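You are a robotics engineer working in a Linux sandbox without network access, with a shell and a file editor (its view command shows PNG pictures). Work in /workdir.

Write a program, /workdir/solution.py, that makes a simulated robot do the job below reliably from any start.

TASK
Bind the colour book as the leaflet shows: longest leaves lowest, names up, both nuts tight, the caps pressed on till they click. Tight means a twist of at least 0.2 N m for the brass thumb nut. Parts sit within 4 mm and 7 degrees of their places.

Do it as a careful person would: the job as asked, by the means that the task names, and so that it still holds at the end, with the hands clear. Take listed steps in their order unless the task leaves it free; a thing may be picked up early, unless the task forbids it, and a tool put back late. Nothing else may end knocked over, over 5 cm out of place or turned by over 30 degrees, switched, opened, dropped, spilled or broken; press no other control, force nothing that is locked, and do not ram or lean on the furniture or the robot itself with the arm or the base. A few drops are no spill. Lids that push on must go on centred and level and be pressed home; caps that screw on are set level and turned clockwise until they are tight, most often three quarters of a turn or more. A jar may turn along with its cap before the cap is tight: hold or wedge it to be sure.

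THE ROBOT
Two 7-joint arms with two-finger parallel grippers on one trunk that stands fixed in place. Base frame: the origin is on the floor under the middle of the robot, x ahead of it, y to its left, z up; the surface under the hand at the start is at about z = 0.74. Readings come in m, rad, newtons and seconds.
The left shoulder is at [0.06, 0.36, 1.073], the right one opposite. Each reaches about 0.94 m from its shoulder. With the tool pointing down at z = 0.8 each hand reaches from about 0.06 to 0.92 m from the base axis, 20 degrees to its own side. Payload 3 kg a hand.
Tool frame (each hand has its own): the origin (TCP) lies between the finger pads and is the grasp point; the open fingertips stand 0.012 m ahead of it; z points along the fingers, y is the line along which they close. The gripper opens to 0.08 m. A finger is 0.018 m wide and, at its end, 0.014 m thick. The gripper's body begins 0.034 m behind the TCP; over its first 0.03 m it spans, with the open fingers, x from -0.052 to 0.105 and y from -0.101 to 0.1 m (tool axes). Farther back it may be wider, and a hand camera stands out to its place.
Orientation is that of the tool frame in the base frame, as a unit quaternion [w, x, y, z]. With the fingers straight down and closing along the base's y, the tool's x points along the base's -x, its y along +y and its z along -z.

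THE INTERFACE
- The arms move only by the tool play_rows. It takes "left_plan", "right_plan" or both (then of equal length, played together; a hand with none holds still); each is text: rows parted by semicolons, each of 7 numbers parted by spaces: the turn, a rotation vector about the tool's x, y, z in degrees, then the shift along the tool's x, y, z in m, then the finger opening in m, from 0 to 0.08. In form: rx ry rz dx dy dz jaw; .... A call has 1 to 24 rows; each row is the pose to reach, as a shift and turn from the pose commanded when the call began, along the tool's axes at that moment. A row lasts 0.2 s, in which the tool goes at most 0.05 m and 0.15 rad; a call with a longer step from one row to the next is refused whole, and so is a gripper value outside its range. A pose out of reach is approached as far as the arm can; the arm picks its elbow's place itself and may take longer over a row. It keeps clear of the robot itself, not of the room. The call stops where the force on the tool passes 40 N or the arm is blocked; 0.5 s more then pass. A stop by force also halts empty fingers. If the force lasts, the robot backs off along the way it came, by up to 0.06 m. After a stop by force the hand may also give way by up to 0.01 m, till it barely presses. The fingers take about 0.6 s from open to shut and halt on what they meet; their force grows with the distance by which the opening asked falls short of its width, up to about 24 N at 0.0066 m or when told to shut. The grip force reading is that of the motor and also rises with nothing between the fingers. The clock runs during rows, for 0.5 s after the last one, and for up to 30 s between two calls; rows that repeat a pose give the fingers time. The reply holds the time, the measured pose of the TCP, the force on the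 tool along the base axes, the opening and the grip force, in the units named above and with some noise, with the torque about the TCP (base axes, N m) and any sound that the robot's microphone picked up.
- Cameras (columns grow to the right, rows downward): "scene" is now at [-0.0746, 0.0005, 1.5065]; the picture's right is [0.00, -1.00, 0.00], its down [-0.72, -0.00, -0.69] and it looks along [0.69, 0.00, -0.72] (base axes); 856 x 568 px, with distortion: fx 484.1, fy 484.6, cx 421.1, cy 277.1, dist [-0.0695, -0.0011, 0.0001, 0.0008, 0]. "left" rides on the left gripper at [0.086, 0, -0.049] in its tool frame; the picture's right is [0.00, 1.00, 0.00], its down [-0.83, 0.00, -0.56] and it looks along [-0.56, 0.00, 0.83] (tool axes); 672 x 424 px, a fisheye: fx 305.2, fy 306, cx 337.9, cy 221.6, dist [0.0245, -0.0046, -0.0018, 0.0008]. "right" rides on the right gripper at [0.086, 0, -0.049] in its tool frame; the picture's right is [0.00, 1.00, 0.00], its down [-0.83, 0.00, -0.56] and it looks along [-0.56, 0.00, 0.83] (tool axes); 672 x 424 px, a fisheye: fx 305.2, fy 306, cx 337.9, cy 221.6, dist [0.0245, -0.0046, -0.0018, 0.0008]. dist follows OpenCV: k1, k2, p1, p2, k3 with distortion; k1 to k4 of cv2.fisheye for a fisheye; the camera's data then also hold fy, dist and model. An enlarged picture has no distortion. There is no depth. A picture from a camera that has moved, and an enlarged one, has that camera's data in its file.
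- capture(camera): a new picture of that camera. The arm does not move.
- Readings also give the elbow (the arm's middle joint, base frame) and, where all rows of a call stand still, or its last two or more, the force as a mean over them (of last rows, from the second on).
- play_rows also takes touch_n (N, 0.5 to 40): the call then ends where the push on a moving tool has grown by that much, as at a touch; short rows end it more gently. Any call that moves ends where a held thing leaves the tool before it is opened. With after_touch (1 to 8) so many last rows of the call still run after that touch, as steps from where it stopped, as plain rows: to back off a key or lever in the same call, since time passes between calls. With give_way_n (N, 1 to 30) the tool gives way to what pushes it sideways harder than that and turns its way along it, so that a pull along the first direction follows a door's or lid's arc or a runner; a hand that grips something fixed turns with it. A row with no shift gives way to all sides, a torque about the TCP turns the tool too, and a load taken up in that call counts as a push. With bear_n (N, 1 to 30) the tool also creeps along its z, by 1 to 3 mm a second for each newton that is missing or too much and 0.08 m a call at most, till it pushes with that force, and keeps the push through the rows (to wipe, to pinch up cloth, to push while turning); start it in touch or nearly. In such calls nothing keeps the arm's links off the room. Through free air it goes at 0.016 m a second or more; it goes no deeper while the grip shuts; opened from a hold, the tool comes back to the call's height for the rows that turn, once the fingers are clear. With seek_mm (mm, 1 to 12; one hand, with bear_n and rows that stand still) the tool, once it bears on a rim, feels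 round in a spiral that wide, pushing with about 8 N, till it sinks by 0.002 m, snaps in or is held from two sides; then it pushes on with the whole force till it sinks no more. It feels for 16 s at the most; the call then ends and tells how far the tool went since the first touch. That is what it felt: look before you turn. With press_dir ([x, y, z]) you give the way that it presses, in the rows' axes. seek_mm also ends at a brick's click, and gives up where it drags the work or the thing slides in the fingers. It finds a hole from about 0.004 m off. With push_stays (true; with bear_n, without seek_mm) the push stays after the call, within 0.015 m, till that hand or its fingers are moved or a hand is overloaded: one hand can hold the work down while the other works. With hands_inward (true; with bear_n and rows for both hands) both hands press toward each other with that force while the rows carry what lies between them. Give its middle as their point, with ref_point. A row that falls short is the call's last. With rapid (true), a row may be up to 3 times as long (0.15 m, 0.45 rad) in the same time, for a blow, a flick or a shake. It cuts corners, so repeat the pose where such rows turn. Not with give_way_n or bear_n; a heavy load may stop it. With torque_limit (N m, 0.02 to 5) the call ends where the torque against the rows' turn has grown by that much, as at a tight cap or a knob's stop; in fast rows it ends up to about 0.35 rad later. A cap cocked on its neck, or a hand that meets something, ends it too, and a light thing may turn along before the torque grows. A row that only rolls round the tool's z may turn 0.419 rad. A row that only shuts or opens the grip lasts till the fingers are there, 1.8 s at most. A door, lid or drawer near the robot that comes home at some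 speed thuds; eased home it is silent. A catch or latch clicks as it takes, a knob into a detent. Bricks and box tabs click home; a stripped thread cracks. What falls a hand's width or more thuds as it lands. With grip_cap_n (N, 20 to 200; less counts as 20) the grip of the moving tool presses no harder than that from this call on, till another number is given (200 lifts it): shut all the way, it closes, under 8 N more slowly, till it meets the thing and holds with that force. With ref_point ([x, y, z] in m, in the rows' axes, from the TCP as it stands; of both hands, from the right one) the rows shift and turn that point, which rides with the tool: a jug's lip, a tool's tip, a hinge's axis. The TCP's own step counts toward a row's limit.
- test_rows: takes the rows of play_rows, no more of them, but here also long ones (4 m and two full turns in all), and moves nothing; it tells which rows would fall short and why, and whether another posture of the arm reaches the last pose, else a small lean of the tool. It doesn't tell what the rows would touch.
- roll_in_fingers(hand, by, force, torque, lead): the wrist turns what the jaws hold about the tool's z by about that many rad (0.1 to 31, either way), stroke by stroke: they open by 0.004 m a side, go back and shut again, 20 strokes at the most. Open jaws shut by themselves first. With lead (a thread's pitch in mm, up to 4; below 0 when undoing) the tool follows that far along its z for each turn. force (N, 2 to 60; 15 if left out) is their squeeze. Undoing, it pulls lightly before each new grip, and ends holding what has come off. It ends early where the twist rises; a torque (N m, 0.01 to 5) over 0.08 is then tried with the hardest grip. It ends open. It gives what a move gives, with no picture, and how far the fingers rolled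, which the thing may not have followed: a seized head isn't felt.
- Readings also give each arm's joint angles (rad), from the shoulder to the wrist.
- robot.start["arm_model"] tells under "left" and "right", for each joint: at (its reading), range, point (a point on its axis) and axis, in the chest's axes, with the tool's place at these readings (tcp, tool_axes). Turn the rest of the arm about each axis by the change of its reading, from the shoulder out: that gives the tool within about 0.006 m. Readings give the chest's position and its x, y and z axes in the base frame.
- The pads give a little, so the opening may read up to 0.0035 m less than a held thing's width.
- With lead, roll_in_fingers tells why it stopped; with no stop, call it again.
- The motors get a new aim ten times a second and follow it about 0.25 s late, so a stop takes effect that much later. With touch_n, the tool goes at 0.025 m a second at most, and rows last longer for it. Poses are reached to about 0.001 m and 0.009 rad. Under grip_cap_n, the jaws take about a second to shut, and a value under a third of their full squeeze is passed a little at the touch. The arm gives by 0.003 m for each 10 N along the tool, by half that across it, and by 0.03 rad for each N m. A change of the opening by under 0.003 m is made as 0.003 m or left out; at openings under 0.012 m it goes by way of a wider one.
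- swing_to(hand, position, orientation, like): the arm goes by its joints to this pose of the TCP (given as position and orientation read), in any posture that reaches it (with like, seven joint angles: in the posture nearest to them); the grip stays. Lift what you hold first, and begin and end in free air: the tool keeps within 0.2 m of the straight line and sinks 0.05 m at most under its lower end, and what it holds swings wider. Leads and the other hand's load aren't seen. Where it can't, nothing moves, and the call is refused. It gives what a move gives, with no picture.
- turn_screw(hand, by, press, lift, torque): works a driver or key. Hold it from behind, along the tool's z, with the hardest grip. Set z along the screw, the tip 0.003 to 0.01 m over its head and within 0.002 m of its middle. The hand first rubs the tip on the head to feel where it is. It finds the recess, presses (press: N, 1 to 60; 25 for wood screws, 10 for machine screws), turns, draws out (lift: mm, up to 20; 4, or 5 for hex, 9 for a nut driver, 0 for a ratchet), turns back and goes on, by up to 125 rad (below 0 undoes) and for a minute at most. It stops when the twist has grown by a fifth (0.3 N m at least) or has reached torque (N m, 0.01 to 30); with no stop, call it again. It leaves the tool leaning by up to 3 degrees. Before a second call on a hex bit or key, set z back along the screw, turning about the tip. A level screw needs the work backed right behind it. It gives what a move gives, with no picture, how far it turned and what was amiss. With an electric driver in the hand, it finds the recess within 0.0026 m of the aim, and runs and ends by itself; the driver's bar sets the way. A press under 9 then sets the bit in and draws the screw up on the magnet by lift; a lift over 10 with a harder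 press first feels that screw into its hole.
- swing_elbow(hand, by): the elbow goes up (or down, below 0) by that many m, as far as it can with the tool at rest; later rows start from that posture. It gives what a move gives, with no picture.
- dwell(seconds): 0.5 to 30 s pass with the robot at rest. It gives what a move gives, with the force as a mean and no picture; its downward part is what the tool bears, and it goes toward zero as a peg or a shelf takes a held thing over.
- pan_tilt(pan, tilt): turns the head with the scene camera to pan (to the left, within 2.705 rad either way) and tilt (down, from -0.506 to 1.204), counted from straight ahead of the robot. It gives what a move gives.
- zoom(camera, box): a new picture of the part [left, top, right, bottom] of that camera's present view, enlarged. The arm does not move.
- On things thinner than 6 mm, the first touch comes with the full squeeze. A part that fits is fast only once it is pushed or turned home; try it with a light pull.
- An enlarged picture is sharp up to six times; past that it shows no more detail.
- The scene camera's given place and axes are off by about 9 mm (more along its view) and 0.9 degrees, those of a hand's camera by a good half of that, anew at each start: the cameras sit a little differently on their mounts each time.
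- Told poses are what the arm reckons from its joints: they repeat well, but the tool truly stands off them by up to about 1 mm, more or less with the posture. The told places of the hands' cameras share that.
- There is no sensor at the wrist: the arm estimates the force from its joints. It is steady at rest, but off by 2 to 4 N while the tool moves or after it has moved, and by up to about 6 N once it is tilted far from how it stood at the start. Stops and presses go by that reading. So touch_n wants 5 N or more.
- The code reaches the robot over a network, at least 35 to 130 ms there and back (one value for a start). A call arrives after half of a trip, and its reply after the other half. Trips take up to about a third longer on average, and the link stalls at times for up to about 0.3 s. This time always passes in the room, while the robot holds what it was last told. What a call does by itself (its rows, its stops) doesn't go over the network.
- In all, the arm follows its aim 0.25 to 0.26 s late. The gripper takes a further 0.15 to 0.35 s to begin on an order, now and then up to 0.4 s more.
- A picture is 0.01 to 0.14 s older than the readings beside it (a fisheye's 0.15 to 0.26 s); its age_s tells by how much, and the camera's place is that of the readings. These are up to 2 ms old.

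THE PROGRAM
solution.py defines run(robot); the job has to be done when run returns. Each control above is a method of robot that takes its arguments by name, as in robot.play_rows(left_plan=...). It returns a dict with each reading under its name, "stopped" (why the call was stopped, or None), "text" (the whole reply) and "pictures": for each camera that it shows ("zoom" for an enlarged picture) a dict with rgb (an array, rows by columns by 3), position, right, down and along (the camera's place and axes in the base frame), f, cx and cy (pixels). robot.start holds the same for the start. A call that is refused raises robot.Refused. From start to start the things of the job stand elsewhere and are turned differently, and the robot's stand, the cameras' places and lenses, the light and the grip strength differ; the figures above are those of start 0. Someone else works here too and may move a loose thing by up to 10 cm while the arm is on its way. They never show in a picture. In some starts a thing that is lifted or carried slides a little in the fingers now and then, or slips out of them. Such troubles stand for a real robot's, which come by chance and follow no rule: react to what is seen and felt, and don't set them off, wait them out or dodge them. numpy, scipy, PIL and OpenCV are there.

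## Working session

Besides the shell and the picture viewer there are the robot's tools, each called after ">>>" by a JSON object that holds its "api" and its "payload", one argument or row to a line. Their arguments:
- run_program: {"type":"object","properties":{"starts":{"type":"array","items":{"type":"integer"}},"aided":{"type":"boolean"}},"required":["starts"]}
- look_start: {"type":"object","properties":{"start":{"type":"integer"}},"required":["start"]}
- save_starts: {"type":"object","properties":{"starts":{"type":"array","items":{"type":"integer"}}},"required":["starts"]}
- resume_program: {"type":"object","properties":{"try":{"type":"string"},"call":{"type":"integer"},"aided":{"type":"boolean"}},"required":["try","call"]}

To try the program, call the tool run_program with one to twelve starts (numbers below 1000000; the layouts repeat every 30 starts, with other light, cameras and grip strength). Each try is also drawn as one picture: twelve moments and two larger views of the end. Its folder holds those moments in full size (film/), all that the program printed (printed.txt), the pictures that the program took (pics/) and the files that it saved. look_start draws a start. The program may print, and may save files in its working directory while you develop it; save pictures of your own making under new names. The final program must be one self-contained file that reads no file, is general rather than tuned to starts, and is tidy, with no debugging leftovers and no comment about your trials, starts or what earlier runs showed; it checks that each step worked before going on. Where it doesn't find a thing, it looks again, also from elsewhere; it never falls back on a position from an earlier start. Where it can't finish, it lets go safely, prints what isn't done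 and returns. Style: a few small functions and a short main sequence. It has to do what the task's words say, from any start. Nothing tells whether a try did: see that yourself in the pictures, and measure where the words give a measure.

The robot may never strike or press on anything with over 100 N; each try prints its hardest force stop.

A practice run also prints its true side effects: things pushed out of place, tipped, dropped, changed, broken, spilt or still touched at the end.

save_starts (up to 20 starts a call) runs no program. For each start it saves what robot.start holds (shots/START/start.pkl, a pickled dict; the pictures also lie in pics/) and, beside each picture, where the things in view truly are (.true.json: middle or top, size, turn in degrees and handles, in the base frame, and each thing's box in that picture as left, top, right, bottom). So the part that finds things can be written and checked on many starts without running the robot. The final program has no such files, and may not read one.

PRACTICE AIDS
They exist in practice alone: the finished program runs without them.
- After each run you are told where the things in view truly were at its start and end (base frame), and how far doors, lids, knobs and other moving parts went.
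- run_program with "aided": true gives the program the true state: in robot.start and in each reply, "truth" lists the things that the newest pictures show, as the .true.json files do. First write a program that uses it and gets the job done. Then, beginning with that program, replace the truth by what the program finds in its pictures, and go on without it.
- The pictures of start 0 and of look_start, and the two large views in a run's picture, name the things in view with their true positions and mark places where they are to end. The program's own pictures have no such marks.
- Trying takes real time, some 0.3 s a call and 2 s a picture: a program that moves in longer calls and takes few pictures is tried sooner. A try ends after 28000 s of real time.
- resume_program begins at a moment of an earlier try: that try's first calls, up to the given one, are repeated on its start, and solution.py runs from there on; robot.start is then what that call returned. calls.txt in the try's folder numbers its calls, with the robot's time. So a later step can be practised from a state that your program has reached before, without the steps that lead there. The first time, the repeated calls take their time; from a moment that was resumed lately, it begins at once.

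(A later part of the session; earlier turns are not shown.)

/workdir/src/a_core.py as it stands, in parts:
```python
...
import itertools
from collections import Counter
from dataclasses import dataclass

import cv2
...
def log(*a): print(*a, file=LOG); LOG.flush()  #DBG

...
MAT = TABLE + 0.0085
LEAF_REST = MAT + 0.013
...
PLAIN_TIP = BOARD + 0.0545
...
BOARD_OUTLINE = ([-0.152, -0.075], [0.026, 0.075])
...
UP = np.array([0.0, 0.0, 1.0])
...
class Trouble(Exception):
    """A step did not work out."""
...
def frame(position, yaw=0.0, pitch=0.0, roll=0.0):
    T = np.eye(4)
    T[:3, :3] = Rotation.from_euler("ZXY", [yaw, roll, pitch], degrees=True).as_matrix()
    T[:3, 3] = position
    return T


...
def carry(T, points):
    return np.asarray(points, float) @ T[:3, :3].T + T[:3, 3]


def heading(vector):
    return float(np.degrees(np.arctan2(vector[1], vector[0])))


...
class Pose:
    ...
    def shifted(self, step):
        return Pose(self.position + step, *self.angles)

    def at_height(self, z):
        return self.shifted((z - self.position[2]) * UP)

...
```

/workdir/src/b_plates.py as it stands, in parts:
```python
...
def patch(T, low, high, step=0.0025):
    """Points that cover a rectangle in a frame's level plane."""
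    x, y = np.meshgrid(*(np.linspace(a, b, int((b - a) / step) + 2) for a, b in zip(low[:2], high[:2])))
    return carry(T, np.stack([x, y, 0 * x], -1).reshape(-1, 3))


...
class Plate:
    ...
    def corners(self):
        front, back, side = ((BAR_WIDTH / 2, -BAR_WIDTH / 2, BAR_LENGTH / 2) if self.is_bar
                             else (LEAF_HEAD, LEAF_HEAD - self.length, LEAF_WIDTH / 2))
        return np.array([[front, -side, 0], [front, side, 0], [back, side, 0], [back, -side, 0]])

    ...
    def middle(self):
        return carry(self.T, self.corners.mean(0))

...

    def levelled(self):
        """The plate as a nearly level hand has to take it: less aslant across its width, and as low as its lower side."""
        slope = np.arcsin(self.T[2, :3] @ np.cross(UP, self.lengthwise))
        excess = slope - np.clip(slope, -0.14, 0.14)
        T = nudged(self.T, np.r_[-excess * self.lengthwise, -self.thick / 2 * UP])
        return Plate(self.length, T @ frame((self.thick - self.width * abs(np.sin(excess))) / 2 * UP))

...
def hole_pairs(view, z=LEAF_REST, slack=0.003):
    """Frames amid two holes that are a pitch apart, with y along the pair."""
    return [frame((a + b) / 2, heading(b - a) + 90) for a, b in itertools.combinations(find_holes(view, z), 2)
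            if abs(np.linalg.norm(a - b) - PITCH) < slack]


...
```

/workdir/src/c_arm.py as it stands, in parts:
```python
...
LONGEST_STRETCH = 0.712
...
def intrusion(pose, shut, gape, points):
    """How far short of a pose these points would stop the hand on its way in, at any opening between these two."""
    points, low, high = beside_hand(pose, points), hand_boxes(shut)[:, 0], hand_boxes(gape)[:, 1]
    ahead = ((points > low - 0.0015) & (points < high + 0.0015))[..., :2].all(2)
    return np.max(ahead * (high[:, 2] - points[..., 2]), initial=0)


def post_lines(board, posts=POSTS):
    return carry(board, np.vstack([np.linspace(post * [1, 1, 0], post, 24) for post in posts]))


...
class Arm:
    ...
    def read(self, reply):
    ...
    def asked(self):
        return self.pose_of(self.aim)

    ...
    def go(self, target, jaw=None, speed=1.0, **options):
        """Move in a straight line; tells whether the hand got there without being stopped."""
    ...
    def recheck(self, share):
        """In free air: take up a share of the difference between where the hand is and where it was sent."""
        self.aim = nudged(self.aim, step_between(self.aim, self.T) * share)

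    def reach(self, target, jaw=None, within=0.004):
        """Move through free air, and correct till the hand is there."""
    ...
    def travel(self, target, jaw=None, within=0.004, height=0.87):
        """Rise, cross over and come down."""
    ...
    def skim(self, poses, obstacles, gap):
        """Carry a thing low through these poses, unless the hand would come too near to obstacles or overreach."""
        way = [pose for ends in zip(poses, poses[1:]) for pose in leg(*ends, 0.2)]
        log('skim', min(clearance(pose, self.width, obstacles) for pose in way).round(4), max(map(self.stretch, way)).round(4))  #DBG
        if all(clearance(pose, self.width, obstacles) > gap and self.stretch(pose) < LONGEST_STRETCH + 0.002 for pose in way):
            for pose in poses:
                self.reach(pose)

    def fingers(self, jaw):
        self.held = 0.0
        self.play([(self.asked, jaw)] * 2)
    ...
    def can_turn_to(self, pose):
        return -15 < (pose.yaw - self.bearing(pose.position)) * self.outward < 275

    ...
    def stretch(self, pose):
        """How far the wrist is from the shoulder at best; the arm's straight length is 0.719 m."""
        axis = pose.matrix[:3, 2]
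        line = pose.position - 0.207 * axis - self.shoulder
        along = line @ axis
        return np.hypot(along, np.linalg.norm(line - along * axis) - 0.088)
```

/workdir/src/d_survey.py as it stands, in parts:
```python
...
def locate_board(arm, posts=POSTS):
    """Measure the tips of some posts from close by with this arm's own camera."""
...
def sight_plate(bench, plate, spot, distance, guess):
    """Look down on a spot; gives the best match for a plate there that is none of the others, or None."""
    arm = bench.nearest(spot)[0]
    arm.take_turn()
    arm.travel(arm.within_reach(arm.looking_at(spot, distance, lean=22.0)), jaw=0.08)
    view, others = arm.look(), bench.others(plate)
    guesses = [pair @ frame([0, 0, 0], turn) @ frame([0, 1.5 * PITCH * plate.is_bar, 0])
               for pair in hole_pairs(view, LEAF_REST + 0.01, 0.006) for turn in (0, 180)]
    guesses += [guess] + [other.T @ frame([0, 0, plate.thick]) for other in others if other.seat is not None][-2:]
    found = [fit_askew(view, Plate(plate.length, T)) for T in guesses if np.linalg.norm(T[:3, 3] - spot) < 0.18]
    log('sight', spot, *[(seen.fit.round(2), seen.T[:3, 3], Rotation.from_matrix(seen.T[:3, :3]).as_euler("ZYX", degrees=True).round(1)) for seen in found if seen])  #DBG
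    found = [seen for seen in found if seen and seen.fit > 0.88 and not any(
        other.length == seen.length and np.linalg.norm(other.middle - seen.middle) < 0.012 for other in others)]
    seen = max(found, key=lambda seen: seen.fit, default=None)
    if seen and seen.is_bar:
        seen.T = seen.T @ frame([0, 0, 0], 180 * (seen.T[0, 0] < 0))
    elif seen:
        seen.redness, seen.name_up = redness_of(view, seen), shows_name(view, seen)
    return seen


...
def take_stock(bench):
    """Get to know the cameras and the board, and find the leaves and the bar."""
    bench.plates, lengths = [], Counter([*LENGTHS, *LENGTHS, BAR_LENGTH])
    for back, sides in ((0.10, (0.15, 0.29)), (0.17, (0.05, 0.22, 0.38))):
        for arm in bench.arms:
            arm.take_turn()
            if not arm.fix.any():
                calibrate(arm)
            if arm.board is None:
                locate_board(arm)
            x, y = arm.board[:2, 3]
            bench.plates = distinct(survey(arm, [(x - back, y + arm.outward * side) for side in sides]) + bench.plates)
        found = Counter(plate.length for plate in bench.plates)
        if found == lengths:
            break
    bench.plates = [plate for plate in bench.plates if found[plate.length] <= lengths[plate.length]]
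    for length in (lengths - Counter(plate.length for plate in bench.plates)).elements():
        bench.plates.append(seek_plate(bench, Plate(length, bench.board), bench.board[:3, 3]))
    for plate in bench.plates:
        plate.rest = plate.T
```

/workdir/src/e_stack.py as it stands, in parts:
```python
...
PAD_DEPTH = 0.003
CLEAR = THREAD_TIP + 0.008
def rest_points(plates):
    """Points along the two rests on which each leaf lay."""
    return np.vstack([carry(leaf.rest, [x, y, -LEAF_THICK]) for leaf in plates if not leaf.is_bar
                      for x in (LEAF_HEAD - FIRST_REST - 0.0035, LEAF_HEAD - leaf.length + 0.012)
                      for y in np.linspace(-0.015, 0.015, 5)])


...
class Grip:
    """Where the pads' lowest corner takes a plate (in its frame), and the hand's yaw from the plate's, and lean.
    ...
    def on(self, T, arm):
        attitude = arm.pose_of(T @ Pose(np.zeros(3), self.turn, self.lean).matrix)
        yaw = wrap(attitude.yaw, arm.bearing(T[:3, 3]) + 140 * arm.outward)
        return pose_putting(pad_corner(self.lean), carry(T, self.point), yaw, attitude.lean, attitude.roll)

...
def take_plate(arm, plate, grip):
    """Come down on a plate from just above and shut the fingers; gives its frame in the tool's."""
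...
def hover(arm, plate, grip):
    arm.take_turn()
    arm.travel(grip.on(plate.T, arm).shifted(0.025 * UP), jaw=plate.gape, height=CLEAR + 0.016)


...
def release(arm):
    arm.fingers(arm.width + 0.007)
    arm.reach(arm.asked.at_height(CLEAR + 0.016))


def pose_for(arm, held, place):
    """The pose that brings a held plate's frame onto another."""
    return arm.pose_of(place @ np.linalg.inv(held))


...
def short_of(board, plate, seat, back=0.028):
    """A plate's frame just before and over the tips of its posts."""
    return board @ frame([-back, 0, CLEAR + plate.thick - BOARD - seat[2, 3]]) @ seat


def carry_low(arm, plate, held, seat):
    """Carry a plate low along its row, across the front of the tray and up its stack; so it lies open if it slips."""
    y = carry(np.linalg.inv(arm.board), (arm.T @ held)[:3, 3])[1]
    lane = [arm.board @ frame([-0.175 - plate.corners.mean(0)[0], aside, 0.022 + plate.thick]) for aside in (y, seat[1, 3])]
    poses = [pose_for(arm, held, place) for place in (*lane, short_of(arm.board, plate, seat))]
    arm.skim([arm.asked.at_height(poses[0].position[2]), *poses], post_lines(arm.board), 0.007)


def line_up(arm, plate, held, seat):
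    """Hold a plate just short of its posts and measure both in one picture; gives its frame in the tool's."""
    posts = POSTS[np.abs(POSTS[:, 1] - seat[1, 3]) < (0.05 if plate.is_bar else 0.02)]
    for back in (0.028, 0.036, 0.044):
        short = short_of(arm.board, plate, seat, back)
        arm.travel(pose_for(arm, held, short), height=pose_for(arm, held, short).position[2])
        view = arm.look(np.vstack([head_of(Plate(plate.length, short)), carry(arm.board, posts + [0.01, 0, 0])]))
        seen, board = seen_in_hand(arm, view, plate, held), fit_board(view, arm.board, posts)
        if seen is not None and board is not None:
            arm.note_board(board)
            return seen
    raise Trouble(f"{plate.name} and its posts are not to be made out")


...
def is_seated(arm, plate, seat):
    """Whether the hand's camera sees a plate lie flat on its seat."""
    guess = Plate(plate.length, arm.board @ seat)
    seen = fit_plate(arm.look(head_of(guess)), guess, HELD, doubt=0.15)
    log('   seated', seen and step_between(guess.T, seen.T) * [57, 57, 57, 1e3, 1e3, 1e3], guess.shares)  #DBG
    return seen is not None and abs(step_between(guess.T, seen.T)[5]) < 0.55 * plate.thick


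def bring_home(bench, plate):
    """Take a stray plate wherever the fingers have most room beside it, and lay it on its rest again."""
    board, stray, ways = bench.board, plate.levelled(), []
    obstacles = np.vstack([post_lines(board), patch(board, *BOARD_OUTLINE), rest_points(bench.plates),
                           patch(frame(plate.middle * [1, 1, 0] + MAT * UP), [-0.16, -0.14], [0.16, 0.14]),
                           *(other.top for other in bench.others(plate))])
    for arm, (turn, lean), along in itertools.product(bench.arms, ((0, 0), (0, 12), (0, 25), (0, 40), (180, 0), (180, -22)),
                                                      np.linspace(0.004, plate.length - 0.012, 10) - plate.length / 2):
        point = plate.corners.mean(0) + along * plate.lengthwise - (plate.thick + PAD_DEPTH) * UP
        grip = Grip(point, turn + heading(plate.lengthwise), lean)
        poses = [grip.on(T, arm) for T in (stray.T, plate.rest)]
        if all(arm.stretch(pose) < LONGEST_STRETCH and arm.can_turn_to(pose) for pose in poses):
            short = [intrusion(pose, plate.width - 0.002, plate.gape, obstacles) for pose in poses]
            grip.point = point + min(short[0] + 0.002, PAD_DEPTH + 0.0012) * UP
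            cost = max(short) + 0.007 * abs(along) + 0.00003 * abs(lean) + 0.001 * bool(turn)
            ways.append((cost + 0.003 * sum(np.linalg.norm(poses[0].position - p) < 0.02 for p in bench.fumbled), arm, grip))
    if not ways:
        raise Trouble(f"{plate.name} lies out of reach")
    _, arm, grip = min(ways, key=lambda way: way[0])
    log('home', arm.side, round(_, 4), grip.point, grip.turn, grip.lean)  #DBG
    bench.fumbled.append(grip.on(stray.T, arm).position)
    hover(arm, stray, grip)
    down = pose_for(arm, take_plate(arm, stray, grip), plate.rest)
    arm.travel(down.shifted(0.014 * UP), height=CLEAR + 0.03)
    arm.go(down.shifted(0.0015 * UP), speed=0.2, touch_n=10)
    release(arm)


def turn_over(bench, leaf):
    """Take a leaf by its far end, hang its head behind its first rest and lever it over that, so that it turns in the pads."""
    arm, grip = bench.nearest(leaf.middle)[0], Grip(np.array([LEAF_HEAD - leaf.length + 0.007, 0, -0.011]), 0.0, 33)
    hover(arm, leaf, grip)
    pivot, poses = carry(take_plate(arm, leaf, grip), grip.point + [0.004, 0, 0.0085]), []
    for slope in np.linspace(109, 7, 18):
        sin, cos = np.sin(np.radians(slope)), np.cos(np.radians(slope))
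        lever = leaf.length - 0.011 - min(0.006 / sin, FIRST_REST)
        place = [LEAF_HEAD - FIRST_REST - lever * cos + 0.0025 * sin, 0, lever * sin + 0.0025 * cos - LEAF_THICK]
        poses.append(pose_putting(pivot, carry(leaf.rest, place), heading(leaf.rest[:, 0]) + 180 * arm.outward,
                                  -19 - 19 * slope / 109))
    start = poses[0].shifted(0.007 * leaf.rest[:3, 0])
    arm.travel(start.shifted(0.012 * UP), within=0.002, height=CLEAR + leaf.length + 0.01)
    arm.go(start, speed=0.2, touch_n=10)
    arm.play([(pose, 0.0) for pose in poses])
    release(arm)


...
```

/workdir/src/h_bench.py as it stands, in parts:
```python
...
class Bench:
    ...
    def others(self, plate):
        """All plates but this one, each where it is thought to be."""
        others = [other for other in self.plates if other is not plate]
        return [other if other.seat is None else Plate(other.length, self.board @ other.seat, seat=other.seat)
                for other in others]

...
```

```bash
cd /workdir && python3 - <<'P'
def sub(f,a,b):
    s=open(f).read(); assert s.count(a)==1,(f,a,s.count(a)); open(f,'w').write(s.replace(a,b))
B,E,D,F,A='src/b_plates.py','src/e_stack.py','src/d_survey.py','src/f_small.py','src/c_arm.py'
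sub('src/a_core.py','from collections import Counter\n','from collections import Counter\nfrom contextlib import suppress\n')
sub(A,'''            for pose in poses:
                self.reach(pose)
''','''            for pose in poses:
                if not self.go(pose):
                    return
                self.recheck(0.3)
''')
sub(B,'''    def levelled(self):
        """The plate as a nearly level hand has to take it: less aslant across its width, and as low as its lower side."""''',
'''    def levelled(self, most):
        """The plate as a hand takes it that rolls by so many rad at most: less aslant, and as low as its lower side."""''')
sub(B,'np.clip(slope, -0.14, 0.14)','np.clip(slope, -most, most)')
s=open(E).read()
i=s.index('def carry_low'); j=s.index('def line_up')
s=s[:i]+'''def carry_low(arm, plate, held, seat):
    """Carry a plate low along its row, across the front of the tray and up its stack; so it lies open if it slips.

    A hand that leans far cannot come as near to the robot, and crosses higher up the stacks."""
    lane = np.array([-0.175, 0, 0.022 + plate.thick]) + max(arm.asked.lean - 28, 0) * np.array([0.004, 0, 0.0008])
    row = carry(np.linalg.inv(arm.board), (arm.T @ held)[:3, 3])[1]
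    places = [arm.board @ frame(lane - plate.corners.mean(0) + [0, y, 0]) for y in (row, seat[1, 3])]
    poses = [pose_for(arm, held, place) for place in (*places, short_of(arm.board, plate, seat))]
    arm.skim([arm.asked.at_height(poses[0].position[2]), *poses], post_lines(arm.board), 0.007)


'''+s[j:]
i=s.index('def bring_home'); j=s.index('def turn_over')
s=s[:i]+'''def stray_grips(plate):
    """Grips all along a plate, with the hand either way round."""
    ends = np.linspace(0.004, plate.length - 0.012, 10) - plate.length / 2
    for (turn, lean), along in itertools.product(((0, 0), (0, 12), (0, 25), (0, 40), (180, 0), (180, -22)), ends):
        point = plate.corners.mean(0) + along * plate.lengthwise - (plate.thick + PAD_DEPTH) * UP
        awkwardness = 0.007 * abs(along) + 0.00003 * abs(lean) + 0.001 * bool(turn)
        yield awkwardness, Grip(point, turn + heading(plate.lengthwise), lean)


def bring_home(bench, plate):
    """Take a stray plate wherever the fingers have most room beside it, and lay it on its rest again."""
    ground = patch(frame([*plate.middle[:2], MAT - 0.0015]), [-0.16, -0.14], [0.16, 0.14], 0.004)
    obstacles = np.vstack([ground, post_lines(bench.board), patch(bench.board, *BOARD_OUTLINE),
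                           rest_points(bench.plates), *(other.top for other in bench.others(plate))])
    ways = []
    for arm, stray in itertools.product(bench.arms, (plate.levelled(0.0), plate.levelled(0.14))):
        for cost, grip in stray_grips(plate):
            poses = [grip.on(T, arm) for T in (stray.T, plate.rest)]
            if all(arm.stretch(pose) < LONGEST_STRETCH and arm.can_turn_to(pose) for pose in poses):
                short = [intrusion(pose, plate.width - 0.002, plate.gape, obstacles) for pose in poses]
                grip.point += min(short[0] + 0.002, PAD_DEPTH + 0.0012) * UP
                cost += 0.003 * sum(np.linalg.norm(poses[0].position - place) < 0.02 for place in bench.fumbled)
                ways.append((cost + max(short), arm, stray, grip))
    if not ways:
        raise Trouble(f"{plate.name} lies out of reach")
    _, arm, stray, grip = min(ways, key=lambda way: way[0])
    log('home', arm.side, round(_, 4), grip.point, grip.turn, grip.lean, round(grip.on(stray.T, arm).roll))  #DBG
    bench.fumbled.append(grip.on(stray.T, arm).position)
    hover(arm, stray, grip)
    down = pose_for(arm, take_plate(arm, stray, grip), plate.rest)
    arm.travel(down.shifted(0.014 * UP), height=CLEAR + 0.03)
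    arm.go(down.shifted(0.0015 * UP), speed=0.2, touch_n=10)
    release(arm)


'''+s[j:]
open(E,'w').write(s)
sub(E,'''    locate_board(arm)
    if is_seated(arm, plate, seat):''','''    with suppress(Trouble):
        locate_board(arm)
    if is_seated(arm, plate, seat):''')
sub(D,'''               for pair in hole_pairs(view, LEAF_REST + 0.01, 0.006) for turn in (0, 180)]''',
'''               for pair in hole_pairs(view, LEAF_REST + 0.01, 0.005) + hole_pairs(view, PLAIN_TIP) for turn in (0, 180)]''')
P
sed -n '/DROPPIC 5/,$p' runs/058_start1/log.txt | grep -a -E "^(  shot|fit_board|board)" | head -20 | tr '\n' '|'
```

```text
  shot 87|fit_board [ 0.7821 -0.0355  0.7619] 0.19 192 0.58|  shot 88|fit_board [ 0.7779 -0.0357  0.7621] 9.77 192 0.57|  shot 89|board 0.42466035|  shot 90|board 0.48422673|  shot 91|board 0.25206053|  shot 92|board 0.40755966|  shot 93|board 0.2942015|  shot 94|fit_board [0.7151 0.1695 0.7603] 17.64 192 0.38|  shot 95|board 0.4146348|  shot 96|board 0.49081096|
```

```bash
cd /workdir; wc -l src/*.py; ls dev tools runs | head -150
```

```text
  194 src/a_core.py
  308 src/b_plates.py
  269 src/c_arm.py
  171 src/d_survey.py
  251 src/e_stack.py
  230 src/f_small.py
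  325 src/g_mount.py
   84 src/h_bench.py
   12 src/i_main.py
 1844 total
dev:
base0.py
e1.py
e2.py
e3.py
fixes020.pkl
load.py
m1.py
m10.py
m11.py
m12.py
m13.py
m14.py
m15.py
m16.py
m17.py
m18.py
m19.py
m2.py
m20.py
m21.py
m22.py
m23.py
m3.py
m4.py
m5.py
m6.py
m7.py
m8.py
m9.py
solution_053.py
t1.py
t10.py
t11.py
t12.py
t13.py
t14.py
t15.py
t16.py
t17.py
t18.py
t19.py
t2.py
t20.py
t3.py
t30.py
t31.py
t32.py
t33.py
t4.py
t5.py
t6.py
t7.py
t8.py
t9.py
vis0.py

runs:
001_start0
003_start1
003_start10
003_start11
003_start2
003_start4
003_start5
004_start0
005_start0
005_start2
006_start0
007_start0
009_start18
009_start2
009_start3
010_start2
011_start0
011_start2
012_start0
012_start2
013_start2
014_start0
014_start2
015_start0
015_start2
016_start2
017_start2
018_start0
018_start4
019_start1
019_start10
019_start12
019_start13
019_start4
019_start5
020_start1
020_start10
020_start11
020_start12
020_start13
020_start2
020_start4
020_start5
021_start4
022_start4
023_start4
024_start4
025_start4
026_start4
027_start4
028_start4
029_start4
030_start4
031_start4
032_start4
033_start4
034_start4
035_start4
036_start4
037_start4
038_start4
039_start4
040_start4
041_start4
042_start4
043_start4
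044_start4
045_start4
046_start4
047_start2
048_start2
049_start2
050_start2
051_start2
052_start2
053_start0
053_start5
054_start1
054_start3
055_start1
055_start3
056_start1
056_start3
057_start1
057_start2
058_start1
058_start4

tools:
brief.sh
build.sh
ev.sh
```

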